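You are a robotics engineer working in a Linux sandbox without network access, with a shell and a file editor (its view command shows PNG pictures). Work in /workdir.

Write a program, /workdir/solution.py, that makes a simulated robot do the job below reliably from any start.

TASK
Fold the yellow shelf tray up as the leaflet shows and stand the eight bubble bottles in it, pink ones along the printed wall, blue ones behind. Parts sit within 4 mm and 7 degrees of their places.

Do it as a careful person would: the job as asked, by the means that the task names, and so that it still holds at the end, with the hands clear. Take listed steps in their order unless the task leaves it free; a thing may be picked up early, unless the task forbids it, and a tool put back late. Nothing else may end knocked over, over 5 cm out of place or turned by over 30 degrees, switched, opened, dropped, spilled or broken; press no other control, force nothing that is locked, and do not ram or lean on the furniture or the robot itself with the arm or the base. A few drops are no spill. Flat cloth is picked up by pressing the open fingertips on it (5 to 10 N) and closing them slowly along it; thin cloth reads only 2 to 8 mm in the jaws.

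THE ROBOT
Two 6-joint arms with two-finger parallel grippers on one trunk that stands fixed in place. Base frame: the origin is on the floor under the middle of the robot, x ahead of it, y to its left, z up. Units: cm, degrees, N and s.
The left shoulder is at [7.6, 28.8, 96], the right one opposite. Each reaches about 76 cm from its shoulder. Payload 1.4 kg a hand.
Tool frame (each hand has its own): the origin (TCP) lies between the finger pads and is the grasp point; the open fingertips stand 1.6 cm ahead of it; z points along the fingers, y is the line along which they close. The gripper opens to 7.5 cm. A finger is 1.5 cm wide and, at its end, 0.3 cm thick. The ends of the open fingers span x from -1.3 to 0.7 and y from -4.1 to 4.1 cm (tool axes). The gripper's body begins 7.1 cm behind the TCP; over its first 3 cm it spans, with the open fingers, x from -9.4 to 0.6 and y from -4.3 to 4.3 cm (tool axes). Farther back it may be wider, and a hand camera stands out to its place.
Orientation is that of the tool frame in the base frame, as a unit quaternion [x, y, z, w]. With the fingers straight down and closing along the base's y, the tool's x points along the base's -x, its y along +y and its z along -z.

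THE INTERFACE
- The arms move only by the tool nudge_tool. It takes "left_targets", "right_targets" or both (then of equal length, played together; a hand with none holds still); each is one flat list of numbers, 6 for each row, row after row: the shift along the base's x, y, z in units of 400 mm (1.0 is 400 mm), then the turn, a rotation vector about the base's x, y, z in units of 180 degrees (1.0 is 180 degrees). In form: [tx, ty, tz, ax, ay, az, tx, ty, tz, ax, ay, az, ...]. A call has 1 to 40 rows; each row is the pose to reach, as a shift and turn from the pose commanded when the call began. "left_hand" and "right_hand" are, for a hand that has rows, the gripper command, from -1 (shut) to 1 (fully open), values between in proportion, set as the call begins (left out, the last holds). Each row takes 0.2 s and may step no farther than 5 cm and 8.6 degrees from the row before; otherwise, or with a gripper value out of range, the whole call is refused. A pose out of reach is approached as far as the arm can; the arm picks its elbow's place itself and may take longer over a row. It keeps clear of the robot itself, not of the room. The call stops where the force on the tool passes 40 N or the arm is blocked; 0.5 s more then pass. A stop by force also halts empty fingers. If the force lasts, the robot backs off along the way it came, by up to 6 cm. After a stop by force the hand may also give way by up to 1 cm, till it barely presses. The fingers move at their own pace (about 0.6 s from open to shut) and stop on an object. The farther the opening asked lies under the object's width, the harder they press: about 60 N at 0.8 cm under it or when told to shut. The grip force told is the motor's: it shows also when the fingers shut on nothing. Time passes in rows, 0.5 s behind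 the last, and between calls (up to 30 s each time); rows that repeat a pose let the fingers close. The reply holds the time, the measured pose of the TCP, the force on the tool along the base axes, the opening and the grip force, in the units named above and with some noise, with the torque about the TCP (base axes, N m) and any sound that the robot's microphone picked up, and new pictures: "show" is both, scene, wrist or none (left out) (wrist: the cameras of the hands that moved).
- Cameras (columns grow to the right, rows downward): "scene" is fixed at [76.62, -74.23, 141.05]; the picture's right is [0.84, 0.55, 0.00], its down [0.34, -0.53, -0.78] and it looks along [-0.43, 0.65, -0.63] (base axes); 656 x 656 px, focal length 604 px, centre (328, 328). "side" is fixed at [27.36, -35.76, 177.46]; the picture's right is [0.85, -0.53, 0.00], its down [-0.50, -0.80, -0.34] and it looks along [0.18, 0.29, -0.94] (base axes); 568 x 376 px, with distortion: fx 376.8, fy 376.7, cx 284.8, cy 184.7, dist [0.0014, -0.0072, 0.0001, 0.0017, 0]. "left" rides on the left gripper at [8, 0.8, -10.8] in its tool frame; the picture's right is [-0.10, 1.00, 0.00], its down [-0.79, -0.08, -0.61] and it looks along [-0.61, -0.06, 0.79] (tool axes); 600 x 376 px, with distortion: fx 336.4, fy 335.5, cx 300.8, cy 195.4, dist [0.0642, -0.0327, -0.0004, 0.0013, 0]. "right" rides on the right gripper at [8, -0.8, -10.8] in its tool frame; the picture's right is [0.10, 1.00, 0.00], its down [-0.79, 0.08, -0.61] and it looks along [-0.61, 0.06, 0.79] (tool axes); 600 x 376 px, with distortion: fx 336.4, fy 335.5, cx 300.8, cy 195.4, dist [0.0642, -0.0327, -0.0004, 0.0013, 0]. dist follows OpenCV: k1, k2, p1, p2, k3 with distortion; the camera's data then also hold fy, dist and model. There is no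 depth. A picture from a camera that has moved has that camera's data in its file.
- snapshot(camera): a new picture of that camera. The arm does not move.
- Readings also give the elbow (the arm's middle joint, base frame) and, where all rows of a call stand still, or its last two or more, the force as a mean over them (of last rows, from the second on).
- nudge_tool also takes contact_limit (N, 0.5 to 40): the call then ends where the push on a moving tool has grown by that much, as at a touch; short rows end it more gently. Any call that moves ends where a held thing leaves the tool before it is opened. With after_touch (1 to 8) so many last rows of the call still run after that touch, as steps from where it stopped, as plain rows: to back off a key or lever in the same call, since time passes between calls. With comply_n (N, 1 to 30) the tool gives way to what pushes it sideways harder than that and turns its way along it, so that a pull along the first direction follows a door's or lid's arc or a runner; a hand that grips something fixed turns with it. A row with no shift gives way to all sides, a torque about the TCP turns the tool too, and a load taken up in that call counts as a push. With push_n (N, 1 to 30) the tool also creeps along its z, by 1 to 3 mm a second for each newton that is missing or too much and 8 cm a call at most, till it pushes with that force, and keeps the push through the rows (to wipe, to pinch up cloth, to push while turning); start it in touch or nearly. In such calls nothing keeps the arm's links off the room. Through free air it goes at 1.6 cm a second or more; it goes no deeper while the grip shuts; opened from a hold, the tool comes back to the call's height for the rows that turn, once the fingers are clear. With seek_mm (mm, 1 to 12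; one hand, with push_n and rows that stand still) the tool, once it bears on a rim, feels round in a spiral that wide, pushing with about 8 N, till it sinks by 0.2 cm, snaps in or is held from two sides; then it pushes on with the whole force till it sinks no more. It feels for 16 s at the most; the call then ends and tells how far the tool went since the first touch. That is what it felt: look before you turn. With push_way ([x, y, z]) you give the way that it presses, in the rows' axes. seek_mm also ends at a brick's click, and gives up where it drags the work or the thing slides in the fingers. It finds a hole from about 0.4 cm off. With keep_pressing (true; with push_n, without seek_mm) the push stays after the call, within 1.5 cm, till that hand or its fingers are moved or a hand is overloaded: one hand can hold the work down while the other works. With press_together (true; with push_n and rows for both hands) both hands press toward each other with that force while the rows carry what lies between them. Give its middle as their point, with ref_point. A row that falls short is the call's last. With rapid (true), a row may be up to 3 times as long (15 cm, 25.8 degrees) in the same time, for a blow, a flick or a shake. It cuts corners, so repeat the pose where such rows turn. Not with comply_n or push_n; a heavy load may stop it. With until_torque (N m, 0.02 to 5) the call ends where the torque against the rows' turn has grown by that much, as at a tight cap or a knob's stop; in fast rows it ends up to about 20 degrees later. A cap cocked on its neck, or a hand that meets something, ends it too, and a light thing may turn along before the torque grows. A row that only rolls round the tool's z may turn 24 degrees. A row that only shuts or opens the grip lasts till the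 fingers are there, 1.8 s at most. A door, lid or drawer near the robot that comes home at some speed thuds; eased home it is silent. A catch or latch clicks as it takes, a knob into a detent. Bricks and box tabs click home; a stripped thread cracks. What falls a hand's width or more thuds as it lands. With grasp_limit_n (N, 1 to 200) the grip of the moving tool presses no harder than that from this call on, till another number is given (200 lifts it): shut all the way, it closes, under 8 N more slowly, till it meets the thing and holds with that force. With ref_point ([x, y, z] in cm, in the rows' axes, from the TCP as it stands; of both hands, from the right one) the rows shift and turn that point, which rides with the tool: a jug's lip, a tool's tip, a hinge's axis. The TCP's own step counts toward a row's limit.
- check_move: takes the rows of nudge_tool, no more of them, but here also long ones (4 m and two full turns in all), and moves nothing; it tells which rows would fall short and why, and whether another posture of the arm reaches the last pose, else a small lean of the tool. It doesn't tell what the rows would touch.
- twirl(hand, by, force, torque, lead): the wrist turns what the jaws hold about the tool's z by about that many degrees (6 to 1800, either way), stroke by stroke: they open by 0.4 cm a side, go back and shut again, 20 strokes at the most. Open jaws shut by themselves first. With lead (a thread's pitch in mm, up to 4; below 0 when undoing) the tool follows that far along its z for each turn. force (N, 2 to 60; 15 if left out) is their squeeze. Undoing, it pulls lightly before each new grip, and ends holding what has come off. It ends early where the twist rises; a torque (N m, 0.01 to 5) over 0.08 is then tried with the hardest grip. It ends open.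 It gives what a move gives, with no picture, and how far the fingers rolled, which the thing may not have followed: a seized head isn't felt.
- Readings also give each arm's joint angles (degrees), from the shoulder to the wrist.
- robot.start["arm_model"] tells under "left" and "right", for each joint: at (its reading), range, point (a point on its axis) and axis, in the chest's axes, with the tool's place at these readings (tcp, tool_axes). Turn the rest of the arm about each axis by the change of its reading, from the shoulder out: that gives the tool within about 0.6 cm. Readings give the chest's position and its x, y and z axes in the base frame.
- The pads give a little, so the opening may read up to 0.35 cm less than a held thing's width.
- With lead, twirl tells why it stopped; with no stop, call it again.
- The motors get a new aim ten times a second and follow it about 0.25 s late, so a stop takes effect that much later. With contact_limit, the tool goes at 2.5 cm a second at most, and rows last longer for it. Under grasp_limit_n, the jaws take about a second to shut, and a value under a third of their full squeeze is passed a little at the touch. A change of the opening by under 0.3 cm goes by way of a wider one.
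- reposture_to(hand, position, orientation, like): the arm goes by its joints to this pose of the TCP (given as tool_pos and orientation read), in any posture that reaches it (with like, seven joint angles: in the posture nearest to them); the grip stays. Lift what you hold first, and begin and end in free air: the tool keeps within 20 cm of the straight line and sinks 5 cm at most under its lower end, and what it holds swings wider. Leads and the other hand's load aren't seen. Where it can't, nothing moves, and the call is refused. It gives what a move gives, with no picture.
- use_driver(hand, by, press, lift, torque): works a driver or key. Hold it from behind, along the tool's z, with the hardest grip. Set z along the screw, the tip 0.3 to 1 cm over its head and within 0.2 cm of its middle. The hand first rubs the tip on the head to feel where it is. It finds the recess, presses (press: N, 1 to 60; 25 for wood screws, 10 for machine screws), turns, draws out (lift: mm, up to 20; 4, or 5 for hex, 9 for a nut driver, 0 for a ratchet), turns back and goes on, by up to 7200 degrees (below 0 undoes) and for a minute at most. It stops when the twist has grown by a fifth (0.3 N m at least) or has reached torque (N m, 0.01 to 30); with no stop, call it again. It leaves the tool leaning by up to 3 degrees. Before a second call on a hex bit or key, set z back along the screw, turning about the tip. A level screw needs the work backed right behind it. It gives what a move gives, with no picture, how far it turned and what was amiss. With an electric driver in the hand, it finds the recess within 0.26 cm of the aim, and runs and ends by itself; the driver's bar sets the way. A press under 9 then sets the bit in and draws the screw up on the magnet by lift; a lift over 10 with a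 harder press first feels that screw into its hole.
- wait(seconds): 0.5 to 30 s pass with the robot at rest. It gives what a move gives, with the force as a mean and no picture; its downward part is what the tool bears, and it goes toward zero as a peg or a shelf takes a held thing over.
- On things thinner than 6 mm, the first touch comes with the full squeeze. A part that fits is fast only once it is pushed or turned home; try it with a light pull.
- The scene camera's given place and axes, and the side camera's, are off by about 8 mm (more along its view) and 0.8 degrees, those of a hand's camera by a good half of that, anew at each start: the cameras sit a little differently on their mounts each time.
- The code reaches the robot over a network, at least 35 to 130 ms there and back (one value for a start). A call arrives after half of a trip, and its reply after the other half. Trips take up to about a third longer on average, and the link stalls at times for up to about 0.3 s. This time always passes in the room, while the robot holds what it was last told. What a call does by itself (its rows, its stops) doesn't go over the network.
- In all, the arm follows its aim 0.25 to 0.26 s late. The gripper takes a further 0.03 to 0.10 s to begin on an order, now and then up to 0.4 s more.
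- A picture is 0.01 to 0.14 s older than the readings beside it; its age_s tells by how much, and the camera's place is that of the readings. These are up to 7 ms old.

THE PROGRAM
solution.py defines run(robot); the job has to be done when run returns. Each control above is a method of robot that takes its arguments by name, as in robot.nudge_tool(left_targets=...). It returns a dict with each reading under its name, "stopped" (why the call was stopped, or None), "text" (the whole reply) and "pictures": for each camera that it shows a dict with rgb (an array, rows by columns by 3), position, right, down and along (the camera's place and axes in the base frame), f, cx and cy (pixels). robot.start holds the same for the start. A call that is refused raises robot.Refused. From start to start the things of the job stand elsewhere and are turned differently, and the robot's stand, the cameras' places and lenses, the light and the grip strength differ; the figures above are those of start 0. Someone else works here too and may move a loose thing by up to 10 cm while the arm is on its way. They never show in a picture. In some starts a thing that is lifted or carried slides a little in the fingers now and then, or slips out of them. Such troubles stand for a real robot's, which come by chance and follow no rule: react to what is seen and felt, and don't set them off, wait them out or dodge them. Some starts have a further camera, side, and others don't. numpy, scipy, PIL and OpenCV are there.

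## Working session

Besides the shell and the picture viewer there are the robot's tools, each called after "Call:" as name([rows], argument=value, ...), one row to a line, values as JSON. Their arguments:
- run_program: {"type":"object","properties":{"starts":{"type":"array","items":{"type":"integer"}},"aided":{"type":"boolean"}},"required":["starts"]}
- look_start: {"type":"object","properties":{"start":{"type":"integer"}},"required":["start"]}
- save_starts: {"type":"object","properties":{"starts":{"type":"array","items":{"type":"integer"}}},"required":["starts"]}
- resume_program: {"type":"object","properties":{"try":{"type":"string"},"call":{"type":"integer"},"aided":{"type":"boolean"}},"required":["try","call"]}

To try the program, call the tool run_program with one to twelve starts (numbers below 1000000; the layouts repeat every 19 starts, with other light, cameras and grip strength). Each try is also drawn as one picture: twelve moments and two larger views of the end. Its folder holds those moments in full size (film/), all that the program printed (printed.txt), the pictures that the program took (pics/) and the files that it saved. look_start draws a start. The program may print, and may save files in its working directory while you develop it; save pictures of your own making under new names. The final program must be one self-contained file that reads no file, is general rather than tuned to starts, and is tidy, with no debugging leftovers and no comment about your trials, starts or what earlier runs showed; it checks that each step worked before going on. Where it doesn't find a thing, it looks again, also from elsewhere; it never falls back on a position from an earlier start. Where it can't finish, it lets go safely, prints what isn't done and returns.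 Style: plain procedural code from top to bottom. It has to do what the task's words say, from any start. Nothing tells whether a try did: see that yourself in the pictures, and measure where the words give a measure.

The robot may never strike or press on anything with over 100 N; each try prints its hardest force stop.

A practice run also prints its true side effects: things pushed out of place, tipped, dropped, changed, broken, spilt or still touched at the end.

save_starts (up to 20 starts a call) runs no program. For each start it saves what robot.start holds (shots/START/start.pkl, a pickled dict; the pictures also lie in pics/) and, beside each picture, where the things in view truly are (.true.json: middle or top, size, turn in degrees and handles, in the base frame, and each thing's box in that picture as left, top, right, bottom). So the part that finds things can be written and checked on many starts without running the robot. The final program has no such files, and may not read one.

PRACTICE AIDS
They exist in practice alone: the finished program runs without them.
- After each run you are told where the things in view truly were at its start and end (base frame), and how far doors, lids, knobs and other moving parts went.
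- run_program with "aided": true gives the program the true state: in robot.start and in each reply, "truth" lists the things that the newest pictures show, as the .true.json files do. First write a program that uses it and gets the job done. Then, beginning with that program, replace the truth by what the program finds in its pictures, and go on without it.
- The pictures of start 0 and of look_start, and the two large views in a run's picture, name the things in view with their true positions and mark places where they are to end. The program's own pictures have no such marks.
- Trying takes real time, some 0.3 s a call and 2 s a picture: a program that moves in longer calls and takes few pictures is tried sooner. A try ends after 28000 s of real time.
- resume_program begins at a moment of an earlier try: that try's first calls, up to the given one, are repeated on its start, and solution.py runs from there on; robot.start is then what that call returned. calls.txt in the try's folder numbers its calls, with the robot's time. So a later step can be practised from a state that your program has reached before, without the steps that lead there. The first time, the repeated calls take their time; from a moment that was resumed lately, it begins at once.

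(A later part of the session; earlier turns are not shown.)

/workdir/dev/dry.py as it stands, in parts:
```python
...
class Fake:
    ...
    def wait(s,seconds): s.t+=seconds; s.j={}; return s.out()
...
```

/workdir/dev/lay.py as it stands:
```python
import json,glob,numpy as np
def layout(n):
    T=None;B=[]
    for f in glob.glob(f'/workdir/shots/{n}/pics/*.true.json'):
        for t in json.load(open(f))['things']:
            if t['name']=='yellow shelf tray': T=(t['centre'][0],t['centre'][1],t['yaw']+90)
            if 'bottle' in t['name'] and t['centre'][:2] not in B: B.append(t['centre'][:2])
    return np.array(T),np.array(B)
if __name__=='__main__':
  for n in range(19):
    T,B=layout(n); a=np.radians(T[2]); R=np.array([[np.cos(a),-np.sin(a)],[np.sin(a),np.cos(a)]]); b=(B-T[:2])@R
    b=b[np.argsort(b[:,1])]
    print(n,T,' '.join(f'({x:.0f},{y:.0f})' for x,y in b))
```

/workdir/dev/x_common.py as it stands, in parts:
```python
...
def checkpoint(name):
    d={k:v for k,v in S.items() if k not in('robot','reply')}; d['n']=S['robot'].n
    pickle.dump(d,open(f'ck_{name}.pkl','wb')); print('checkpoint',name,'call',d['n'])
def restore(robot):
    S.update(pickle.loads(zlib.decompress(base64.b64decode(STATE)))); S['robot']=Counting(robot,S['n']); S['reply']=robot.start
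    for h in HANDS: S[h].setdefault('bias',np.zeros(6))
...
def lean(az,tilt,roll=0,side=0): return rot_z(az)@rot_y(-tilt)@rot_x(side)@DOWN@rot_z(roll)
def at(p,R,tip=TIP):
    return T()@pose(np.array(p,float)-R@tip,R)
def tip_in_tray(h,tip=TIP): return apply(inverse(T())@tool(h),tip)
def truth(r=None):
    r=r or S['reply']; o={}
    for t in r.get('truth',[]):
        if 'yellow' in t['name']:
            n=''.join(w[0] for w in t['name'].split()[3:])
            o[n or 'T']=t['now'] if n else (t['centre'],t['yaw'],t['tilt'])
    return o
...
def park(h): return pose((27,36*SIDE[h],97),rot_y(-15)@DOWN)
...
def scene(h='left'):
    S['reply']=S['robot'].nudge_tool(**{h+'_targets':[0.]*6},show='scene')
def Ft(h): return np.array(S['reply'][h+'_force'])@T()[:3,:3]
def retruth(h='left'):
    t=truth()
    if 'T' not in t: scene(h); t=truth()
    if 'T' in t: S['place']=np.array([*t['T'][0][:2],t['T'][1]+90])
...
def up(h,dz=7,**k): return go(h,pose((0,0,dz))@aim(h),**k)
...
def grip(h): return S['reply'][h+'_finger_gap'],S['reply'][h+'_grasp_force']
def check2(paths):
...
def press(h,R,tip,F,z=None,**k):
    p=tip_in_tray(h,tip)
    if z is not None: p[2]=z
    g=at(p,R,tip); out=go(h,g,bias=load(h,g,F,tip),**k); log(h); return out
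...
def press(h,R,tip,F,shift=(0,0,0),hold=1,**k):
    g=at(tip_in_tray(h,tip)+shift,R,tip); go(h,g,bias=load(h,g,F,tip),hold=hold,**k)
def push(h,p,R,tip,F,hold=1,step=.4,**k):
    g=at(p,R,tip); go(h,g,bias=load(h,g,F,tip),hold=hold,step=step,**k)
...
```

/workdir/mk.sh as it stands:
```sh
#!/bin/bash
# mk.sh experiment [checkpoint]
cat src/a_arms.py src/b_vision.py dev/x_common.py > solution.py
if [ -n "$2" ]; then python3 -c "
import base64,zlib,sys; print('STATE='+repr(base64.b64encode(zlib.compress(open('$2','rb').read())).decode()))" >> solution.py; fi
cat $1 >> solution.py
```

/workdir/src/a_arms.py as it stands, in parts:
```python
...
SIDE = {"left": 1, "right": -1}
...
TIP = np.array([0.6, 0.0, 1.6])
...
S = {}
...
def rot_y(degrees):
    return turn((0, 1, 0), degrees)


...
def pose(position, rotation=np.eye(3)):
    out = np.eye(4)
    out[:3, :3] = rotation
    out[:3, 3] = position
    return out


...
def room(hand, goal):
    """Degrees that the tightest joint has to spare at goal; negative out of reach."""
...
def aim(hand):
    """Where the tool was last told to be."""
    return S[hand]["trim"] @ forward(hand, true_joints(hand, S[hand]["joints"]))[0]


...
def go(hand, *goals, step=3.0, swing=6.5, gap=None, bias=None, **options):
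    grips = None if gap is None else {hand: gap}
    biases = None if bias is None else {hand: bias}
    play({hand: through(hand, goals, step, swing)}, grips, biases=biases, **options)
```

```bash
cd /workdir; cat src/b_vision.py; cat dev/dry.py dev/off.py dev/mont.py; python3 dev/lay.py
```

```text
# ---------------------------------------------------------------- cameras

def camera_pose(picture):
    axes = np.column_stack([picture["right"], picture["down"], picture["along"]])
    return pose(picture["position"], Rotation.from_matrix(axes).as_matrix())


def project(picture, points):
    """Pixels of points given in the camera's frame."""
    depth = np.maximum(points[..., 2], 0.5)
    x, y = np.clip(points[..., 0] / depth, -9, 9), np.clip(points[..., 1] / depth, -9, 9)
    k1, k2, p1, p2, k3 = picture.get("dist", np.zeros(5))
    r = np.minimum(x * x + y * y, 1.4)
    gain = 1 + r * (k1 + r * (k2 + r * k3))
    u = picture["f"] * (x * gain + 2 * p1 * x * y + p2 * (r + 2 * x * x)) + picture["cx"]
    v = picture.get("fy", picture["f"]) * (y * gain + p1 * (r + 2 * y * y) + 2 * p2 * x * y)
    return np.stack([u, v + picture["cy"]], -1)


def sample(image, pixels, outside=np.nan):
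    return ndimage.map_coordinates(image, [pixels[..., 1], pixels[..., 0]], order=1, cval=outside)


def make_view(picture):
    rgb = picture["rgb"].astype(np.float32)
    red, green, blue = rgb[..., 0], rgb[..., 1], rgb[..., 2]
    view = dict(picture, light=rgb.max(2), pose=camera_pose(picture))
    view["yellow"] = 0.8 * np.minimum(red, 1.25 * green) - blue
    view["card"] = (view["yellow"] > 0.27 * view["light"] + 3) & (green > 0.55 * red) & (green < 1.05 * red)
    return view


def hand_view(hand, reply):
    view = make_view(reply["pictures"][hand])
    view.update(hand=hand, read=reading(hand, reply), gap=reply[hand + "_finger_gap"],
                joints=np.array(reply[hand + "_joint angles"])[JOINTS])
    return view


def snap(camera):
    if camera not in HANDS:
        return make_view(S["robot"].snapshot(camera=camera)["pictures"][camera])
    S["reply"] = S["robot"].nudge_tool(**{camera + "_targets": [0.0] * 6}, show="wrist")
    return hand_view(camera, S["reply"])


def hand_camera(view, offsets=None):
    hand = view["hand"]
    return corrected(hand, view["read"], view["joints"], offsets) @ S[hand]["mount"]


def edge_normals(view, points, tangents, outward):
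    """Pixels of edge points given in the camera's frame, with the edges' outward normals."""
    pixels = project(view, points)
    along = project(view, points + 0.02 * tangents) - pixels
    normals = unit(along[:, ::-1] * [1, -1] + 1e-9)
    side = ((project(view, points + 0.02 * outward) - pixels) * normals).sum(1)
    return pixels, normals * np.where(side < 0, -1, 1)[:, None]


def find_steps(image, pixels, normals, reach):
    """The steepest fall of the image along each normal: its offset, and its height."""
    offsets = np.arange(-reach - 2, reach + 2.01, 0.5)
    profile = sample(image, pixels[:, None] + offsets[:, None] * normals[:, None])
    fall = np.nan_to_num(profile[:, :-4] - profile[:, 4:])
    best = np.clip((fall * (1 - 0.3 * np.abs(offsets[2:-2]) / (reach + 1))).argmax(1), 1, fall.shape[1] - 2)
    before, peak, after = (fall[np.arange(len(best)), best + i] for i in (-1, 0, 1))
    fine = np.clip(0.5 * (before - after) / np.minimum(before - 2 * peak + after, -1e-6), -1, 1)
    offset = offsets[best + 2] + 0.5 * fine
    return offset, np.where(np.abs(offset) <= reach, peak, 0)


FINGER_EDGES = (
    ((0.6, 0.33, 1.3), (0.61, 0.76, -1.12), np.linspace(0.1, 0.85, 8), (0, 1, 0)),
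    ((0.61, 0.76, -1.12), (0.63, 2.4, -5.11), np.linspace(0.1, 0.7, 6), (0, 1, 0)),
    ((0.6, 0.0, 1.6), (0.6, 0.2, 1.6), np.linspace(0.4, 0.8, 4), (0.6, 0, 0.8)),
    ((-1.01, 0.0, 1.2), (-4.32, 0.18, -2.5), np.linspace(0.1, 0.9, 6), (0, -1, 0)),
)


def fit_mount(views):
    """The hand camera's pose in the tool's frame, from the outline of the open fingers."""
    nominal = inverse(views[0]["read"]) @ views[0]["pose"]
    points, tangents, outward = [], [], []
    for a, b, shares, normal in FINGER_EDGES:
        a, b = np.array(a), np.array(b)
        for mirror in ([1, 1, 1], [1, -1, 1]):
            points += list((a + shares[:, None] * (b - a) + [0, views[0]["gap"] / 2, 0]) * mirror)
            tangents += [(b - a) * mirror] * len(shares)
            outward += [np.array(normal) * mirror] * len(shares)
    points, tangents, outward = np.array(points), np.array(tangents), np.array(outward)
    dark = -np.minimum(np.max([view["light"] for view in views], 0), 140)

    def mount(x):
        return pose(nominal[:3, 3] + x[:3], from_rotvec(x[3:]) @ nominal[:3, :3])

    x = np.zeros(6)
    for reach in (30, 18, 10, 5, 3):
        to_camera = inverse(mount(x))
        axes = to_camera[:3, :3].T
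        pixels, normals = edge_normals(views[0], apply(to_camera, points), tangents @ axes, outward @ axes)
        offset, height = find_steps(dark, pixels, normals, reach)
        found = pixels + offset[:, None] * normals

        def misfit(x):
            error = ((project(views[0], apply(inverse(mount(x)), points)) - found) * normals).sum(1)
            return np.r_[error[height > 20], x[:3] / 2, x[3:] / (0.002 if reach > 5 else 0.015)]

        x = least_squares(misfit, x, loss="cauchy", f_scale=reach / 4).x
    return mount(x), (np.abs(offset[height > 20]) < 1).sum()


# ---------------------------------------------------------------- the tray's shape

CARD = 0.3
WALL_HINGE, WALL_EDGE = 5.44, 10.35
EAR_HINGE, EAR_EDGE = 10.2, 15.24
END_HINGE, TOP_HINGE, INNER_HINGE, INNER_EDGE = 10.52, 15.43, 16.11, 20.82


def make_panels():
    """Each panel's parent, hinge point, hinge axis and outline on the flat blank."""
    panels = {"floor": (None, None, None, np.array([(1, 1), (-1, 1), (-1, -1), (1, -1)]) * (WALL_HINGE, END_HINGE))}
    for sx in (1, -1):
        outline = [(WALL_HINGE, -10.3), (WALL_EDGE, -10.3), (WALL_EDGE, 10.3), (WALL_HINGE, 10.3)]
        panels["wall", sx] = ("floor", (sx * WALL_HINGE, 0), (0, -sx, 0), np.array(outline) * (sx, 1))
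        for sy in (1, -1):
            outline = [(5.65, EAR_HINGE), (10.15, EAR_HINGE), (9.98, 12.73), (8.55, EAR_EDGE), (6.0, EAR_EDGE), (5.65, 14.9)]
            panels["ear", sx, sy] = (("wall", sx), (0, sy * EAR_HINGE), (sy, 0, 0), np.array(outline) * (sx, sy))
    for sy in (1, -1):
        parent = "floor"
        for name, near, far, near_width, far_width in (
                ("outer", END_HINGE, TOP_HINGE, 5.45, 5.45), ("top", TOP_HINGE, INNER_HINGE, 5.2, 5.2),
                ("inner", INNER_HINGE, INNER_EDGE, 5.18, 4.89)):
            outline = [(-near_width, near), (near_width, near), (far_width, far), (-far_width, far)]
            panels[name, sy] = (parent, (0, sy * near), (sy, 0, 0), np.array(outline) * (1, sy))
            parent = (name, sy)
    return panels


def make_edge_points(panels):
    """Points along all panel edges and slot rims: panel, place, tangent, outward way, is a slot."""
    outlines = [(name, panel[3], False) for name, panel in panels.items()]
    slot = np.array([(1.72, 9.65), (3.99, 9.65), (3.99, 10.1), (1.72, 10.1)])
    outlines += [("floor", slot * (sx, sy), True) for sx in (1, -1) for sy in (1, -1)]
    rows = []
    for name, outline, is_slot in outlines:
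        for a, b in zip(outline, np.roll(outline, -1, 0)):
            tangent = unit(b - a)
            normal = np.array([tangent[1], -tangent[0]])
            normal *= np.sign(normal @ (a - outline.mean(0))) * (-1 if is_slot else 1)
            count = int(np.linalg.norm(b - a) / 0.55 + 0.5)
            for share in (np.arange(count) + 1) / (count + 1):
                point = a + share * (b - a)
                on_tab = name[0] == "inner" and abs(point[1]) > INNER_EDGE - 0.01 and 1.6 < abs(point[0]) < 4.1
                if not on_tab:
                    rows.append([list(panels).index(name), *point, CARD / 2, *tangent, 0, *normal, 0, is_slot])
    rows = np.array(rows)
    return rows[:, 0].astype(int), rows[:, 1:4], rows[:, 4:7], rows[:, 7:10], rows[:, 10] > 0


PANELS = make_panels()
FOLDS = list(PANELS)[1:]
EDGE_PANEL, EDGE_POINT, EDGE_TANGENT, EDGE_OUTWARD, EDGE_IS_SLOT = make_edge_points(PANELS)


def panel_frames(angles):
    """For each panel, the map from the flat blank to the tray folded by these angles."""
    frames = {"floor": np.eye(4)}
    for name in FOLDS:
        parent, point, axis, _ = PANELS[name]
        point, swing = np.array([*point, CARD / 2]), turn(axis, angles[name])
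        frames[name] = frames[parent] @ pose(point - swing @ point, swing)
    return frames


def outlines(angles):
    frames = panel_frames(angles)
    return [apply(frames[name], np.c_[panel[3], np.full(len(panel[3]), CARD / 2)]) for name, panel in PANELS.items()]


def edge_points(angles, chosen=slice(None)):
    frames = np.array(list(panel_frames(angles).values()))[EDGE_PANEL[chosen]]
    points, tangents, outward = (np.einsum("nij,nj->ni", frames[:, :3, :3], v[chosen])
                                 for v in (EDGE_POINT, EDGE_TANGENT, EDGE_OUTWARD))
    return points + frames[:, :3, 3], tangents, outward


def tray_frame(place):
    return pose((place[0], place[1], TABLE_Z), rot_z(place[2]))


def draw_panels(view, to_camera, shapes):
    mask = np.zeros(view["light"].shape, np.uint8)
    shares = np.linspace(0, 1, 6, endpoint=False)[:, None, None]
    for shape in shapes:
        dense = (shape + shares * (np.roll(shape, -1, 0) - shape)).transpose(1, 0, 2).reshape(-1, 3)
        cv2.fillPoly(mask, [np.round(project(view, apply(to_camera, dense)) * 16).astype(np.int32)], 1, shift=4)
    return mask


def match_outline(view, to_camera, angles, reach):
    """Pair the model's outline with the card's: edge indices, found pixels and normals."""
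    points, tangents, outward = edge_points(angles)
    points, axes = apply(to_camera, points), to_camera[:3, :3].T
    pixels, normals = edge_normals(view, points, tangents @ axes, outward @ axes)
    shapes = outlines(angles)
    raised = draw_panels(view, to_camera, shapes[1:]).astype(np.float32)
    whole = np.maximum(raised, draw_panels(view, to_camera, shapes[:1]))
    free = (sample(whole, pixels + 2 * normals) < 0.5) & (sample(whole, pixels + 4 * normals) < 0.5)
    free = np.where(EDGE_IS_SLOT, (sample(raised, pixels) < 0.5) & (reach <= 4), free) & (points[:, 2] > 3)
    offset, height = find_steps(view["yellow"], pixels, normals, reach)
    found = pixels + offset[:, None] * normals
    inside = sample(view["light"], found - 2.5 * normals)
    beyond = sample(view["light"], found + np.where(EDGE_IS_SLOT, 1.5, 3.5)[:, None] * normals)
    on_card = sample(view["card"].astype(np.float32), found - 2.5 * normals) > 0.5
    good = free & on_card & (height > 0.14 * inside) & (beyond > 0.45 * inside)
    return np.flatnonzero(good), found[good], normals[good]


def outline_misfit(view, to_camera, angles, matches):
    chosen, found, normals = matches
    pixels = project(view, apply(to_camera, edge_points(angles, chosen)[0]))
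    return ((pixels - found) * normals).sum(1)


def top_view(view, camera, z, xs, ys):
    """The card mask as seen on a level plane: 1 card, -1 something else, 0 unseen or dark."""
    grid = np.stack([*np.meshgrid(xs, ys), np.full((len(ys), len(xs)), z)], -1)
    points = apply(inverse(camera), grid)
    image = np.where(view["card"], 1.0, np.where(view["light"] > 70, -1.0, 0.0))
    return (sample(image, project(view, points), 0) * (points[..., 2] > 3)).astype(np.float32)


def search_blank(views, cameras):
    """Rough place of the flat blank, and the share of it that the views show."""
    cell, half = 0.5, 48
    xs, ys = np.arange(-10, 100, cell), np.arange(-65, 65, cell)
    votes = np.clip(sum(top_view(v, c, TABLE_Z, xs, ys) for v, c in zip(views, cameras)), -0.5, 1)
    shapes, best = outlines(dict.fromkeys(FOLDS, 0.0)), (-np.inf, None)
    for yaw in np.arange(-90, 90, 1.5):
        stencil = np.zeros((2 * half + 1,) * 2, np.float32)
        for shape in shapes:
            cv2.fillPoly(stencil, [np.round(((shape @ rot_z(yaw).T)[:, :2] / cell + half) * 16).astype(np.int32)], 1, shift=4)
        rim = cv2.dilate(stencil, np.ones((7, 7))) - stencil
        scores = cv2.matchTemplate(votes, stencil - 0.7 * rim, cv2.TM_CCORR) / stencil.sum()
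        _, score, _, (column, row) = cv2.minMaxLoc(scores)
        if score > best[0]:
            best = (score, np.array([xs[column + half], ys[row + half], yaw]))
    return best[1], best[0]


def shifted(camera, x, about):
    """The camera turned by x[3:] about a point and moved by x[:3]."""
    swing = from_rotvec(x[3:6])
    return pose(about - swing @ about + x[:3], swing) @ camera


def fit_camera(view, camera, place, angles, reaches):
    """Correct a camera's pose on the tray as it is believed to lie; also gives the matches."""
    tray, x = tray_frame(place), np.zeros(6)
    for reach in reaches:
        matches = match_outline(view, inverse(shifted(camera, x, tray[:3, 3])) @ tray, angles, reach)

        def misfit(x):
            to_camera = inverse(shifted(camera, x, tray[:3, 3])) @ tray
            return np.r_[outline_misfit(view, to_camera, angles, matches), x[:3] * reach / 8, x[3:] * reach * 4]

        x = least_squares(misfit, x, loss="cauchy", f_scale=reach / 4).x
    return shifted(camera, x, tray[:3, 3]), matches


def calibrate(sightings):
    """Fit both arms' joint errors and the blank's place to views of the flat blank."""
    flat = dict.fromkeys(FOLDS, 0.0)
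    spread = np.array([1.0, 2, 2, 2, 2, 2, 0.6])
    usual = np.array([0, 0, 0, 0, 0, 0, 1.0])

    def misfit(x):
        offsets = dict(zip(HANDS, x[3:].reshape(2, 7)))
        out = [(offsets[hand] - usual) / spread for hand in HANDS]
        for view, in_tray in sightings:
            seen = tray_frame(x) @ in_tray
            model = hand_camera(view, offsets[view["hand"]])
            point = apply(inverse(in_tray), np.zeros(3))
            out += [(apply(model, point) - apply(seen, point)) / 0.12,
                    np.degrees(rotvec(model[:3, :3] @ seen[:3, :3].T)) / 0.3]
        return np.concatenate(out)

    fit = least_squares(misfit, np.r_[S["place"], S["left"]["offsets"], S["right"]["offsets"]], loss="soft_l1", f_scale=2)
    S["place"], S["angles"] = fit.x[:3], flat
    S["left"]["offsets"], S["right"]["offsets"] = fit.x[3:].reshape(2, 7)
    return np.sqrt(np.mean(fit.fun[14:] ** 2))

# dry run of solution.py on an ideal robot (catches crashes and reach errors)
import sys,runpy,pickle,numpy as np,os,io,contextlib
os.makedirs('/tmp/dry',exist_ok=True); os.chdir('/tmp/dry')
G={}; exec(open('/workdir/solution.py').read(),G); S=G['S']
class Fake:
    class Refused(Exception): pass
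    def __init__(s): s.start=pickle.load(open('/workdir/shots/12/start.pkl','rb')); s.t=0; s.gap={'left':7.5,'right':7.5}
    def out(s):
        r=dict(s.start,stopped=None,text='',clock=s.t,truth=[])
        for h in G['HANDS']:
            j=s.j.get(h,S[h]['joints']); c=G['forward'](h,j)[0]
            r[h+'_tool_pos']=c[:3,3]; r[h+'_orientation']=G['Rotation'].from_matrix(c[:3,:3]).as_quat(); r[h+'_joint angles']=np.insert(j,2,0); r[h+'_finger_gap']=s.gap[h]
        return r
    j={}
    def nudge_tool(s,**k):
        f=sys._getframe()
        while f and 'rows' not in f.f_locals: f=f.f_back
        s.j={}
        for h in G['HANDS']:
            if h+'_targets' in k:
                t=np.reshape(k[h+'_targets'],(-1,6)); s.t+=len(t)*.2; t=np.vstack([np.zeros(6),t])
                d=np.linalg.norm(np.diff(t[:,:3],axis=0),axis=1).max()*40; a=np.linalg.norm(np.diff(t[:,3:],axis=0),axis=1).max()*180
                if d>5 or a>9.5: print('DRY: row too long',h,d,a)
                if f and isinstance(f.f_locals['rows'],dict): s.j[h]=f.f_locals['rows'][h][-1][1]
            if h+'_hand' in k: s.gap[h]=(k[h+'_hand']+1)*3.75
        return s.out()
    def wait(s,seconds): s.t+=seconds; s.j={}; return s.out()
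    def reposture_to(s,**k): s.j={}; return s.out()
    def snapshot(s,camera): return s.out()
buf=io.StringIO()
try:
    with contextlib.redirect_stdout(buf): r=Fake(); G['run'](r)
    print('dry ok',round(r.t),'s')
finally: print('\n'.join(l for l in buf.getvalue().split('\n') if 'DRY' in l or len(sys.argv)>1))
# offline helper: exec the library with the survey checkpoint
import pickle
exec(open('/workdir/src/a_arms.py').read()); exec(open('/workdir/src/b_vision.py').read()); exec(open('/workdir/dev/x_common.py').read())
S.update(pickle.load(open('/workdir/runs/005_start12/ck_survey.pkl','rb')))
import sys,cv2,glob,os,numpy as np
if os.path.exists('/workdir/pics/a.png'): os.remove('/workdir/pics/a.png')
# mont.py scale cols file[:x,y,w,h] ...
sc=float(sys.argv[1]); cols=int(sys.argv[2]); ims=[]
for f,c in [(f,a.split(':')[1:]) for a in sys.argv[3:] for f in sorted(glob.glob(a.split(':')[0]))]:
    im=cv2.imread(f)
    if c: x,y,w,h=map(int,c[0].split(',')); im=im[y:y+h,x:x+w]
    k=sc*(float(c[1]) if len(c)>1 else 1)
    im=cv2.resize((255*(im/255.)**.75).astype('u1'),None,fx=k,fy=k,interpolation=cv2.INTER_CUBIC if k>1 else cv2.INTER_AREA)
    cv2.putText(im,f.split('/')[-1][:-4],(3,14),0,.5,(0,255,0),1); ims.append(im)
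H=max(i.shape[0] for i in ims); W=max(i.shape[1] for i in ims)
ims=[np.pad(i,((0,H-i.shape[0]),(0,W-i.shape[1]),(0,0))) for i in ims]
while len(ims)%cols: ims.append(ims[0]*0)
cv2.imwrite('/workdir/pics/a.png',np.vstack([np.hstack(ims[i:i+cols]) for i in range(0,len(ims),cols)]))
0 [ 44.   -1.8 -18. ] (4,-37) (27,-34) (8,-27) (21,-22) (-2,25) (-11,25) (11,28) (-11,34)
1 [ 44.5  -2.1 -19. ] (12,-40) (4,-35) (13,-29) (25,-25) (-14,16) (0,30) (-15,32) (8,37)
2 [ 36.9   9.8 -11. ] (-2,-45) (5,-42) (-2,-34) (12,-29) (-15,14) (8,19) (1,31) (-17,35)
3 [48.2 -2.2 13. ] (-4,-48) (-15,-40) (-18,-32) (4,-27) (-8,19) (23,26) (1,27) (-2,36)
4 [48.9  7.8 25. ] (-23,-40) (-9,-40) (-10,-29) (-20,-21) (18,16) (25,22) (1,31) (10,41)
5 [31.8  4.7 -9. ] (-2,-47) (25,-39) (2,-36) (9,-32) (-13,12) (7,27) (-7,27) (10,36)
6 [41.6 -8.6 -4. ] (-7,-36) (5,-35) (7,-25) (-9,-22) (-1,32) (-10,32) (13,34) (-13,40)
7 [37.9 13.  24. ] (-8,-47) (-25,-33) (-6,-31) (-17,-26) (20,23) (-1,25) (5,30) (13,37)
8 [46.4  6.6 31. ] (-21,-39) (-29,-34) (-11,-27) (-28,-17) (16,10) (13,22) (1,28) (13,36)
9 [48.9  0.3 14. ] (-10,-36) (-17,-34) (6,-30) (-13,-21) (20,30) (-6,31) (-1,38) (24,38)
10 [49.1  4.1  4. ] (4,-49) (-16,-45) (1,-37) (-10,-35) (7,18) (-11,22) (-8,31) (15,37)
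11 [ 43.7  -1.5 -15. ] (6,-45) (-3,-35) (23,-34) (20,-23) (-16,17) (-8,22) (-20,27) (-7,29)
12 [41.3  5.9 -6. ] (-0,-44) (20,-35) (6,-31) (-5,-29) (-6,26) (-14,30) (-13,37) (11,41)
13 [36.8  2.6 -7. ] (-1,-40) (-9,-35) (7,-34) (-10,-26) (-18,24) (-9,24) (4,29) (-17,38)
14 [36.7  7.4 12. ] (-14,-38) (7,-28) (-8,-28) (-16,-25) (19,19) (2,27) (-2,35) (25,37)
15 [50.7 -2.4 -7. ] (-9,-45) (8,-40) (-10,-32) (6,-29) (-18,21) (-1,26) (9,30) (-15,33)
16 [ 36.7  -2.9 -24. ] (13,-39) (20,-36) (8,-28) (18,-22) (-16,23) (2,23) (-12,31) (-20,36)
17 [ 51.9 -10.3   1. ] (-6,-42) (10,-37) (-11,-28) (-3,-28) (9,24) (-9,30) (-7,37) (-13,42)
18 [ 37.7 -10.1  21. ] (-21,-38) (-5,-31) (10,-29) (-13,-27) (21,21) (11,28) (25,34) (10,39)
```

View /workdir/start0/pics/000_scene.png

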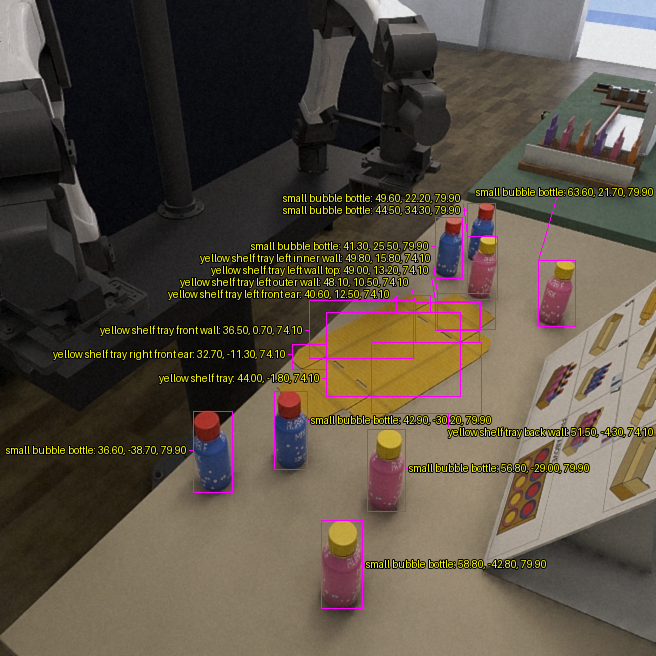

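```bash
cd /workdir; cat > dev/t.py <<'E'
exec(open('dev/off.py').read())
h='right'
for yaw in (-10,0,10):
  for tilt in (26,35,45):
    out=[]
    for x in (34,38,42,46):
        S['place']=np.array([x,0,yaw]); row=[]
        for sx in (1,-1):
            R=lambda b: rot_y(b*sx)@lean(90,tilt)
            ok=[]
            for rho in range(0,70,5):
                th=np.radians(90+rho); p=(sx*(5.44+2.5*np.cos(th)),-6,2.5*np.sin(th))
                if room(h,at(p,R(-rho)))>2: ok.append(rho)
                else: break
            row.append(ok[-1] if ok else -1)
        out.append(f'x{x} back {row[0]} front {row[1]}')
    print(yaw,tilt,' | '.join(out))
print(S['right']['range'])
E
python3 dev/t.py
```

```text
-10 26 x34 back 65 front 55 | x38 back 65 front 50 | x42 back 65 front 45 | x46 back 65 front 35
-10 35 x34 back 55 front 65 | x38 back 60 front 55 | x42 back 65 front 50 | x46 back 65 front 45
-10 45 x34 back 50 front 65 | x38 back 55 front 65 | x42 back 55 front 60 | x46 back 60 front 50
0 26 x34 back 60 front 50 | x38 back 65 front 40 | x42 back 65 front 35 | x46 back 65 front 30
0 35 x34 back 55 front 55 | x38 back 60 front 45 | x42 back 60 front 40 | x46 back 65 front 35
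0 45 x34 back 50 front 60 | x38 back 55 front 50 | x42 back 60 front 45 | x46 back 65 front 40
10 26 x34 back 60 front 40 | x38 back 60 front 35 | x42 back 65 front 30 | x46 back 65 front 20
10 35 x34 back 55 front 45 | x38 back 60 front 35 | x42 back 65 front 30 | x46 back 65 front 25
10 45 x34 back 55 front 50 | x38 back 60 front 40 | x42 back 65 front 35 | x46 back 65 front 25
[[-148.  173.]
 [ -88.  118.]
 [   2.  175.]
 [ -88.   88.]
 [   2.  178.]
 [-118.  118.]]
```

```bash
cd /workdir; cat > dev/e22.py <<'E'
def st(tag,h,key,tip=None): print(f' {tag}:{truth().get(key)}/{grip(h)[1]:.0f}/{grip(h)[0]}/{Ft(h)[0]:.0f},{Ft(h)[2]:.0f}',end='')
def engage(h,sx,y,key,tilt,x_out=11,t=8,P=19,Sq=12,gap=7.2):
    R=lambda b: rot_y(b*sx)@lean(-90*SIDE[h],tilt); O=np.array([.6,np.sign(R(0)[0,1]*sx)*gap/2,1.6]); I=O*[1,-1,1]
    go(h,at((sx*x_out,y,max(3,tip_in_tray(h,O)[2]-3)),R(2),O),at((sx*x_out,y,.7),R(5),O),gap=gap,hold=1)
    push(h,(sx*x_out,y,0),R(5),O,(0,0,-3))
    press(h,R(5),O,(-sx*4,0,-2),shift=(-sx*.6,0,0)); st('touch',h,key,O)
    p=tip_in_tray(h,I); push(h,(p[0],p[1],.2),R(2),I,(-sx*4,0,-P*.7),swing=1); st('land',h,key,I)
    press(h,R(1),I,(-sx*t,0,-P))
    press(h,R(0),I,(-sx*t,0,-P),gap=0,grasp_limit_n=Sq,hold=6); st('grip',h,key,I); print(' I',tip_in_tray(h,I*[1,0,1]+[0,np.sign(I[1])*grip(h)[0]/2,0]))
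    return R,I
def hybrid(h,sx,y,key,bs,t=8,P=19,Sq=12,tilt=26,w=6):
    R,I=engage(h,sx,y,key,tilt)
    for i,b in enumerate(bs):
        I=I*[1,0,1]+[0,np.sign(I[1])*grip(h)[0]/2,0]
        press(h,R(b),I,(-sx*t,0,-P),swing=1.2,gap=0,grasp_limit_n=Sq+.3*(1-i%2)); st(b,h,key,I)
        if grip(h)[1]<2: break
    else: wait(w); st('wait',h,key,I)
    p=tip_in_tray(h,I); push(h,p,R(.5),I,(-sx*t/2,0,-P),swing=1.5); st('back',h,key,I); push(h,p,R(2),I,(0,0,-5),swing=2,gap=7.5); go(h,pose((0,0,1))@aim(h),hold=1); print(' rest',truth().get(key),truth().get('T')); retruth(h)
@guard
def run(robot):
    restore(robot); scene('right'); h='right'
    hybrid(h,1,-6,'bw',(-6,-12,-18,-24,-30,-35)); checkpoint('bw3')
    R,I=engage(h,1,-6,'bw',26,x_out=10.8)
    for i,Sq in enumerate((16,20,24)):
        I=I*[1,0,1]+[0,np.sign(I[1])*grip(h)[0]/2,0]
        press(h,R(0),I,(-8,0,-19),gap=0,grasp_limit_n=Sq,hold=3); st(Sq,h,'bw'); print(tip_in_tray(h,I))
    checkpoint('bw4')
E
./mk.sh dev/e22.py runs/048_start12/ck_bw.pkl; python3 dev/dry.py
```

```text
dry ok 17 s
```

Call:
resume_program(try="048_start12", call=52, aided=true)

```text
start 12: the program ran to its end; ended at 141 s after 26 calls; force stops 0; side effects: shelf tray is still touched; shelf tray back is still touched; picture: runs/049_start12/film.png
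truly, at the start (base frame, cm): yellow shelf tray middle [41.3, 5.9, 74.1], turned -96.0 degrees; small bubble bottle middle [30.9, 36.8, 79.9], turned -14.0 degrees; small bubble bottle middle [32.9, -22.4, 79.9], turned -9.0 degrees; small bubble bottle middle [32.3, 43.9, 79.9], turned 5.0 degrees; small bubble bottle middle [36.4, -37.4, 79.9], turned 78.0 degrees; small bubble bottle middle [43.8, -26.0, 79.9], turned 88.0 degrees; small bubble bottle middle [38.5, 32.4, 79.9], turned 24.0 degrees; small bubble bottle middle [57.7, -31.5, 79.9], turned -5.0 degrees; small bubble bottle middle [56.7, 45.2, 79.9], turned 160.0 degrees; yellow shelf tray left front ear middle [35.0, 19.3, 74.1], turned to -0.0 degrees (shut 90.0, open 0.0); yellow shelf tray right front ear middle [32.2, -5.7, 74.1], turned to 0.0 degrees (shut 90.0, open 0.0); yellow shelf tray right inner wall middle [39.2, -12.5, 74.1], turned to -0.0 degrees (shut 90.0, open 0.0); yellow shelf tray right wall top middle [39.5, -9.8, 74.1], turned to -0.0 degrees (shut 90.0, open 0.0); yellow shelf tray left outer wall middle [42.8, 18.9, 74.1], turned to 0.0 degrees (shut 90.0, open 0.0); yellow shelf tray left wall top middle [43.1, 21.6, 74.1], turned to -0.0 degrees (shut 90.0, open 0.0); yellow shelf tray right outer wall middle [39.8, -7.0, 74.1], turned to 0.0 degrees (shut 90.0, open 0.0)
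truly, at the end (base frame, cm): yellow shelf tray middle [40.6, 6.1, 74.1], turned -101.0 degrees; small bubble bottle middle [30.9, 36.8, 79.9], turned -14.0 degrees; small bubble bottle middle [32.9, -22.4, 79.9], turned -9.0 degrees; small bubble bottle middle [32.3, 43.9, 79.9], turned 5.0 degrees; small bubble bottle middle [36.4, -37.4, 79.9], turned 78.0 degrees; small bubble bottle middle [43.8, -26.0, 79.9], turned 88.0 degrees; small bubble bottle middle [38.5, 32.4, 79.9], turned 24.0 degrees; small bubble bottle middle [57.7, -31.5, 79.9], turned -5.0 degrees; small bubble bottle middle [56.7, 45.2, 79.9], turned 160.0 degrees; yellow shelf tray right back ear middle [45.6, -7.7, 75.0], turned to 0.0 degrees (shut 90.0, open 0.0); yellow shelf tray back wall middle [48.2, 4.6, 75.0], turned to 20.6 degrees (shut 90.0, open 0.0); yellow shelf tray front wall middle [32.8, 7.7, 74.2], turned to 0.1 degrees (shut 90.0, open 0.0); yellow shelf tray right outer wall middle [38.0, -6.6, 74.2], turned to 0.4 degrees (shut 90.0, open 0.0); yellow shelf tray left outer wall middle [43.1, 18.9, 74.2], turned to 1.0 degrees (shut 90.0, open 0.0); yellow shelf tray right wall top middle [37.5, -9.3, 74.2], turned to -0.1 degrees (shut 90.0, open 0.0); yellow shelf tray left back ear middle [50.5, 17.0, 75.0], turned to 0.0 degrees (shut 90.0, open 0.0)
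truly, parts that move: yellow shelf tray left front ear turns from 90 (shut) to 0 (open) degrees: -0 at the start, -0 to -0 on the way, 0 at the end; yellow shelf tray right front ear turns from 90 (shut) to 0 (open) degrees: 0 at the start, 0 to 0 on the way, 0 at the end; yellow shelf tray right inner wall turns from 90 (shut) to 0 (open) degrees: -0 at the start, -0 to -0 on the way, -0 at the end; yellow shelf tray right wall top turns from 90 (shut) to 0 (open) degrees: -0 at the start, -0.1 to -0 on the way, -0.1 at the end; yellow shelf tray left outer wall turns from 90 (shut) to 0 (open) degrees: 0 at the start, 0 to 1 on the way, 1 at the end; yellow shelf tray left wall top turns from 90 (shut) to 0 (open) degrees: -0 at the start, -0 to -0 on the way, -0 at the end; yellow shelf tray right outer wall turns from 90 (shut) to 0 (open) degrees: 0 at the start, 0 to 0.6 on the way, 0.4 at the end; yellow shelf tray left inner wall turns from 90 (shut) to 0 (open) degrees: -0 at the start, -0 to -0 on the way, -0 at the end
 touch:9.4/2/7.18/6,4 land:9.4/0/7.18/3,16 grip:11.2/10/6.99/10,17 I [ 3.45 -6.27  0.19]
 -6:19.9/12/6.62/11,18 -12:27.0/8/6.55/12,19 -18:35.4/10/6.14/12,16 -24:42.2/9/5.85/12,18 -30:41.5/6/4.81/11,13 -35:43.3/10/4.48/13,17 wait:43.3/11/4.48/11,18 back:9.6/9/4.44/2,12 rest 15.9 ([40.7, 6.1, 74.1], -100.0, 0)
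checkpoint bw3 call 69
 touch:15.8/2/7.33/6,2 land:15.7/0/7.29/1,13 grip:17.3/10/7.14/9,17 I [ 2.92 -6.46  0.16]
 16:19.4/10/6.4/8,17[ 3.25 -6.43  0.19]
 20:19.8/10/5.51/8,17[ 4.1  -6.44  0.19]
 24:20.6/19/4.25/8,19[ 4.97 -6.45  0.26]
checkpoint bw4 call 78
```

```bash
cd /workdir; cat > dev/e23.py <<'E'
def ok2(a,b):
    t=check2({'left':[a],'right':[b]})['text']
    return '.' if 'meet' in t else ('r' if 'short' in t and 'none' not in t.lower() and 'no row' not in t.lower() else 'Y')
@guard
def run(robot):
    restore(robot); h='right'
    print(check2({'left':[park('left')],'right':[park('right')]})['text'])
    print(check2({'left':[at((0,0,.3),lean(0,10))],'right':[at((0,-5,.3),lean(0,10))]})['text'])
    for name,RH in {'-40,30,0':lean(-40,30),'-40,30,45':lean(-40,30,45),'-40,30,90':lean(-40,30,90),'-40,30,-45':lean(-40,30,-45),'-40,30,-90':lean(-40,30,-90),'-20,35,0':lean(-20,35),'-60,30,0':lean(-60,30),'-90,30,0':lean(-90,30),'-40,40,0':lean(-40,40)}.items():
        s=''
        for tilt,b in ((26,0),(35,0),(26,-15)):
            s+=' '+''.join(ok2(at((-4,-4+dy,.3),RH),at((5.44,-4,2),rot_y(b)@lean(90,tilt))) for dy in (-2,0,2,4,6))
        print('back',name,s)
    for name,RH in {'-90,26':lean(-90,26),'-90,35':lean(-90,35),'0,0,0,-25':lean(0,0,0,-25),'0,0,0,-35':lean(0,0,0,-35)}.items():
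        s=''
        for tilt,b in ((26,0),(26,30),(35,0),(35,30)):
            s+=' '+''.join(ok2(at((4,-4+dy,.3),RH),at((-5.44,-4,2),rot_y(-b)@lean(90,tilt))) for dy in (-2,0,2,4,6))
        print('front',name,s)
E
./mk.sh dev/e23.py runs/005_start12/ck_survey.pkl
```

```text
(no output)
```

Call:
resume_program(try="005_start12", call=19, aided=true)

```text
start 12: the program ran to its end; ended at 46 s after 217 calls; force stops 0; side effects: none; picture: runs/050_start12/film.png
truly, at the start (base frame, cm): yellow shelf tray middle [41.3, 5.9, 74.1], turned -96.0 degrees; small bubble bottle middle [30.9, 36.8, 79.9], turned -14.0 degrees; small bubble bottle middle [32.9, -22.4, 79.9], turned -9.0 degrees; small bubble bottle middle [32.3, 43.9, 79.9], turned 5.0 degrees; small bubble bottle middle [36.4, -37.4, 79.9], turned 78.0 degrees; small bubble bottle middle [43.8, -26.0, 79.9], turned 88.0 degrees; small bubble bottle middle [38.5, 32.4, 79.9], turned 24.0 degrees; small bubble bottle middle [57.7, -31.5, 79.9], turned -5.0 degrees; small bubble bottle middle [56.7, 45.2, 79.9], turned 160.0 degrees; yellow shelf tray left front ear middle [35.0, 19.3, 74.1], turned to -0.0 degrees (shut 90.0, open 0.0); yellow shelf tray right front ear middle [32.2, -5.7, 74.1], turned to 0.0 degrees (shut 90.0, open 0.0); yellow shelf tray right inner wall middle [39.2, -12.5, 74.1], turned to -0.0 degrees (shut 90.0, open 0.0); yellow shelf tray right wall top middle [39.5, -9.8, 74.1], turned to -0.0 degrees (shut 90.0, open 0.0); yellow shelf tray left outer wall middle [42.8, 18.9, 74.1], turned to 0.0 degrees (shut 90.0, open 0.0); yellow shelf tray left wall top middle [43.1, 21.6, 74.1], turned to -0.0 degrees (shut 90.0, open 0.0); yellow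 shelf tray right outer wall middle [39.8, -7.0, 74.1], turned to 0.0 degrees (shut 90.0, open 0.0)
truly, at the end (base frame, cm): yellow shelf tray middle [41.3, 5.9, 74.1], turned -96.0 degrees; small bubble bottle middle [30.9, 36.8, 79.9], turned -14.0 degrees; small bubble bottle middle [32.9, -22.4, 79.9], turned -9.0 degrees; small bubble bottle middle [32.3, 43.9, 79.9], turned 5.0 degrees; small bubble bottle middle [36.4, -37.4, 79.9], turned 78.0 degrees; small bubble bottle middle [43.8, -26.0, 79.9], turned 88.0 degrees; small bubble bottle middle [38.5, 32.4, 79.9], turned 24.0 degrees; small bubble bottle middle [57.7, -31.5, 79.9], turned -5.0 degrees; small bubble bottle middle [56.7, 45.2, 79.9], turned 160.0 degrees; yellow shelf tray left front ear middle [35.0, 19.3, 74.1], turned to -0.0 degrees (shut 90.0, open 0.0); yellow shelf tray left inner wall middle [43.4, 24.3, 74.1], turned to -0.0 degrees (shut 90.0, open 0.0); yellow shelf tray left wall top middle [43.1, 21.6, 74.1], turned to -0.0 degrees (shut 90.0, open 0.0); yellow shelf tray left outer wall middle [42.8, 18.9, 74.1], turned to 0.0 degrees (shut 90.0, open 0.0); yellow shelf tray right inner wall middle [39.2, -12.5, 74.1], turned to -0.0 degrees (shut 90.0, open 0.0); yellow shelf tray front wall middle [33.4, 6.8, 74.1], turned to -0.0 degrees (shut 90.0, open 0.0); yellow shelf tray right wall top middle [39.5, -9.8, 74.1], turned to -0.0 degrees (shut 90.0, open 0.0)
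truly, parts that move: yellow shelf tray left front ear turns from 90 (shut) to 0 (open) degrees: -0 at the start, -0 to -0 on the way, -0 at the end; yellow shelf tray right front ear turns from 90 (shut) to 0 (open) degrees: 0 at the start, 0 to 0 on the way, 0 at the end; yellow shelf tray right inner wall turns from 90 (shut) to 0 (open) degrees: -0 at the start, -0 to -0 on the way, -0 at the end; yellow shelf tray right wall top turns from 90 (shut) to 0 (open) degrees: -0 at the start, -0 to -0 on the way, -0 at the end; yellow shelf tray left outer wall turns from 90 (shut) to 0 (open) degrees: 0 at the start, 0 to 0 on the way, 0 at the end; yellow shelf tray left wall top turns from 90 (shut) to 0 (open) degrees: -0 at the start, -0 to -0 on the way, -0 at the end; yellow shelf tray right outer wall turns from 90 (shut) to 0 (open) degrees: 0 at the start, 0 to 0 on the way, 0 at the end; yellow shelf tray left inner wall turns from 90 (shut) to 0 (open) degrees: -0 at the start, -0 to -0 on the way, -0 at the end
every row is in reach
left hand would fall short: row 1 (row 1: the arm would meet the other arm; short by 5.8 cm and 1.0 degrees; another posture of the arm reaches the last pose)
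right hand would fall short: row 1 (row 1: the arm would meet the other arm; short by 6.2 cm and 1.0 degrees; another posture of the arm reaches the last pose)
back -40,30,0  YYYYY YYYYY ...YY
back -40,30,45  YYYYY YYYYY ..YYY
back -40,30,90  YYYYY YYYYY YYYYY
back -40,30,-45  YYYYY YYYYY YYYYY
back -40,30,-90  YYYYY YYYYY YYYYY
back -20,35,0  YYYYY YYYYY .YYYY
back -60,30,0  YYYYY YYYYY ..YYY
back -90,30,0  .YYYY YYYYY ..YYY
back -40,40,0  YYYYY YYYYY YYYYY
front -90,26  ...YY YYYYY .YYYY YYYYY
front -90,35  ..YYY YYYYY .YYYY YYYYY
front 0,0,0,-25  YYYYY YYYYY YYYYY YYYYY
front 0,0,0,-35  YYYYY YYYYY YYYYY YYYYY
```

```bash
cd /workdir; cat > dev/e23.py <<'E'
def ok2(a,b):
    t=check2({'left':[a],'right':[b]})['text']
    return '.' if 'meet' in t else ('r' if 'short' in t else 'Y')
@guard
def run(robot):
    restore(robot); h='right'
    for name,RH in {'-40,30,90':lean(-40,30,90),'-40,30,-45':lean(-40,30,-45),'-40,30,-90':lean(-40,30,-90),'0,25,0,-25':lean(0,25,0,-25),'0,15,0,-25':lean(0,15,0,-25),'0,0,0,-30':lean(0,0,0,-30)}.items():
        s=''
        for xh,tilt,b in ((0,26,0),(0,26,-17),(0,35,0),(0,35,-17),(2,35,0)):
            s+=' '+''.join(ok2(at((xh,-4+dy,.3),RH),at((6,-4,1),rot_y(b)@lean(90,tilt))) for dy in (-2,0,2,4,6))
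        print('back',name,s)
    for name,RH in {'0,0,0,-25':lean(0,0,0,-25),'0,0,0,-35':lean(0,0,0,-35),'0,-10,0,-30':lean(0,-10,0,-30)}.items():
        s=''
        for xh,tilt,b in ((0,26,0),(0,26,-17),(0,26,25),(0,35,0),(0,35,-17),(0,35,25)):
            s+=' '+''.join(ok2(at((xh,-4+dy,.3),RH),at((-6,-4,1),rot_y(-b)@lean(90,tilt))) for dy in (-2,0,2,4,6))
        print('front',name,s)
E
./mk.sh dev/e23.py runs/005_start12/ck_survey.pkl
```

```text
(no output)
```

Call:
resume_program(try="005_start12", call=19)

```text
start 12: the program ran to its end; ended at 47 s after 240 calls; force stops 0; side effects: none; picture: runs/051_start12/film.png
truly, at the start (base frame, cm): yellow shelf tray middle [41.3, 5.9, 74.1], turned -96.0 degrees; small bubble bottle middle [30.9, 36.8, 79.9], turned -14.0 degrees; small bubble bottle middle [32.9, -22.4, 79.9], turned -9.0 degrees; small bubble bottle middle [32.3, 43.9, 79.9], turned 5.0 degrees; small bubble bottle middle [36.4, -37.4, 79.9], turned 78.0 degrees; small bubble bottle middle [43.8, -26.0, 79.9], turned 88.0 degrees; small bubble bottle middle [38.5, 32.4, 79.9], turned 24.0 degrees; small bubble bottle middle [57.7, -31.5, 79.9], turned -5.0 degrees; small bubble bottle middle [56.7, 45.2, 79.9], turned 160.0 degrees; yellow shelf tray left front ear middle [35.0, 19.3, 74.1], turned to -0.0 degrees (shut 90.0, open 0.0); yellow shelf tray right front ear middle [32.2, -5.7, 74.1], turned to 0.0 degrees (shut 90.0, open 0.0); yellow shelf tray right inner wall middle [39.2, -12.5, 74.1], turned to -0.0 degrees (shut 90.0, open 0.0); yellow shelf tray right wall top middle [39.5, -9.8, 74.1], turned to -0.0 degrees (shut 90.0, open 0.0); yellow shelf tray left outer wall middle [42.8, 18.9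, 74.1], turned to 0.0 degrees (shut 90.0, open 0.0); yellow shelf tray left wall top middle [43.1, 21.6, 74.1], turned to -0.0 degrees (shut 90.0, open 0.0); yellow shelf tray right outer wall middle [39.8, -7.0, 74.1], turned to 0.0 degrees (shut 90.0, open 0.0)
truly, at the end (base frame, cm): yellow shelf tray middle [41.3, 5.9, 74.1], turned -96.0 degrees; small bubble bottle middle [30.9, 36.8, 79.9], turned -14.0 degrees; small bubble bottle middle [32.9, -22.4, 79.9], turned -9.0 degrees; small bubble bottle middle [32.3, 43.9, 79.9], turned 5.0 degrees; small bubble bottle middle [36.4, -37.4, 79.9], turned 78.0 degrees; small bubble bottle middle [43.8, -26.0, 79.9], turned 88.0 degrees; small bubble bottle middle [38.5, 32.4, 79.9], turned 24.0 degrees; small bubble bottle middle [57.7, -31.5, 79.9], turned -5.0 degrees; small bubble bottle middle [56.7, 45.2, 79.9], turned 160.0 degrees; yellow shelf tray left front ear middle [35.0, 19.3, 74.1], turned to -0.0 degrees (shut 90.0, open 0.0); yellow shelf tray left inner wall middle [43.4, 24.3, 74.1], turned to -0.0 degrees (shut 90.0, open 0.0); yellow shelf tray left wall top middle [43.1, 21.6, 74.1], turned to -0.0 degrees (shut 90.0, open 0.0); yellow shelf tray left outer wall middle [42.8, 18.9, 74.1], turned to 0.0 degrees (shut 90.0, open 0.0); yellow shelf tray right inner wall middle [39.2, -12.5, 74.1], turned to -0.0 degrees (shut 90.0, open 0.0); yellow shelf tray front wall middle [33.4, 6.8, 74.1], turned to -0.0 degrees (shut 90.0, open 0.0); yellow shelf tray right wall top middle [39.5, -9.8, 74.1], turned to -0.0 degrees (shut 90.0, open 0.0)
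truly, parts that move: yellow shelf tray left front ear turns from 90 (shut) to 0 (open) degrees: -0 at the start, -0 to -0 on the way, -0 at the end; yellow shelf tray right front ear turns from 90 (shut) to 0 (open) degrees: 0 at the start, 0 to 0 on the way, 0 at the end; yellow shelf tray right inner wall turns from 90 (shut) to 0 (open) degrees: -0 at the start, -0 to -0 on the way, -0 at the end; yellow shelf tray right wall top turns from 90 (shut) to 0 (open) degrees: -0 at the start, -0 to -0 on the way, -0 at the end; yellow shelf tray left outer wall turns from 90 (shut) to 0 (open) degrees: 0 at the start, 0 to 0 on the way, 0 at the end; yellow shelf tray left wall top turns from 90 (shut) to 0 (open) degrees: -0 at the start, -0 to -0 on the way, -0 at the end; yellow shelf tray right outer wall turns from 90 (shut) to 0 (open) degrees: 0 at the start, 0 to 0 on the way, 0 at the end; yellow shelf tray left inner wall turns from 90 (shut) to 0 (open) degrees: -0 at the start, -0 to -0 on the way, -0 at the end
back -40,30,90  YYYYY ..YYY YYYYY .YYYY YYYYY
back -40,30,-45  .YYYY ...YY YYYYY .YYYY YYYYY
back -40,30,-90  YYYYY .YYYY YYYYY YYYYY YYYYY
back 0,25,0,-25  YYYYY ..YYY YYYYY YYYYY YYYYY
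back 0,15,0,-25  YYYYY ...YY YYYYY .YYYY YYYYY
back 0,0,0,-30  ..YYY YYYYY YYYYY YYYYY YYYYY
front 0,0,0,-25  YYYYY ..YYY YYYYY YYYYY YYYYY YYYYY
front 0,0,0,-35  YYYYY .YYYY YYYYY YYYYY YYYYY YYYYY
front 0,-10,0,-30  YYYYY .YYYY YYYYY YYYYY YYYYY YYYYY
```

```bash
cd /workdir; cat > dev/e24.py <<'E'
def st(tag,h,key,tip=None): print(f' {tag}:{truth().get(key)}/{grip(h)[1]:.0f}/{grip(h)[0]}/{Ft(h)[0]:.0f},{Ft(h)[2]:.0f}',end='')
def edge(sx,y,th,r=4.91): return np.array([sx*(5.44+r*np.cos(np.radians(th))),y,.15+r*np.sin(np.radians(th))])
def sweep(h,sx,y,key,tilt,b,th0,gap=7.2):
    R=lambda b: rot_y(b*sx)@lean(-90*SIDE[h],tilt); O=np.array([.6,np.sign(R(0)[0,1]*sx)*gap/2,1.6])
    go(h,at((sx*11,y,4),R(b),O),at((sx*11,y,.7),R(b),O),gap=gap,hold=1)
    push(h,(sx*11,y,0),R(b),O,(0,0,-3))
    press(h,R(b),O,(-sx*4,0,-2),shift=(-sx*.6,0,0)); st('touch',h,key,O); print(tip_in_tray(h,O))
    for th in (20,30,40,50,60,70,80,90):
        below=.9+1.1*(th-10)/80
        push(h,edge(sx,y,th)-[0,0,below],R(b*min(1,(90-th)/40)),O,(-sx*(5+th/30),0,1),step=.3); st(th,h,key); print(tip_in_tray(h,O),truth().get('T'))
    wait(4); st('wait',h,key)
    push(h,edge(sx,y,90)-[0,0,2]+[sx*3.6,0,-1],R(0),O,(0,0,0),step=.8); st('back',h,key); retruth(h)
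def overbend(h,sx,y,key,tilt,angle=137,r=2.2):
    R=lambda b: rot_y(b*sx)@lean(-90*SIDE[h],tilt)
    push(h,edge(sx,y,90,r),R(0),TIP,(-sx*3,0,0))
    push(h,edge(sx,y,90,r),R(0),TIP,(-sx*1,0,-1),gap=0,grasp_limit_n=30,hold=7); st('pinch',h,key); print(tip_in_tray(h),truth().get('T'))
    push(h,edge(sx,y,90,r),R(0),TIP,(0,0,-5),gap=0,grasp_limit_n=200)
    return R
@guard
def run(robot):
    restore(robot); scene('right'); h='right'
    sweep(h,1,-2,'bw',30,6,9.4); checkpoint('swept')
    R=overbend(h,1,-2,'bw',30)
    up('left',6); go('left',park('left'))
    for th in (100,110,120,130,138):
        push(h,edge(1,-2,th,2.2),R(90-th),TIP,(0,0,-8),swing=3); st(th,h,'bw'); print(tip_in_tray(h),truth().get('T'))
    wait(8); st('w',h,'bw')
    push(h,edge(1,-2,82,2.2),R(8),TIP,(0,0,-3),swing=5); st('b',h,'bw')
    go(h,aim(h),gap=3,hold=2); up(h,8); st('rest',h,'bw');  checkpoint('bent')
E
./mk.sh dev/e24.py runs/048_start12/ck_bw.pkl; python3 dev/dry.py
```

```text
dry ok 37 s
```

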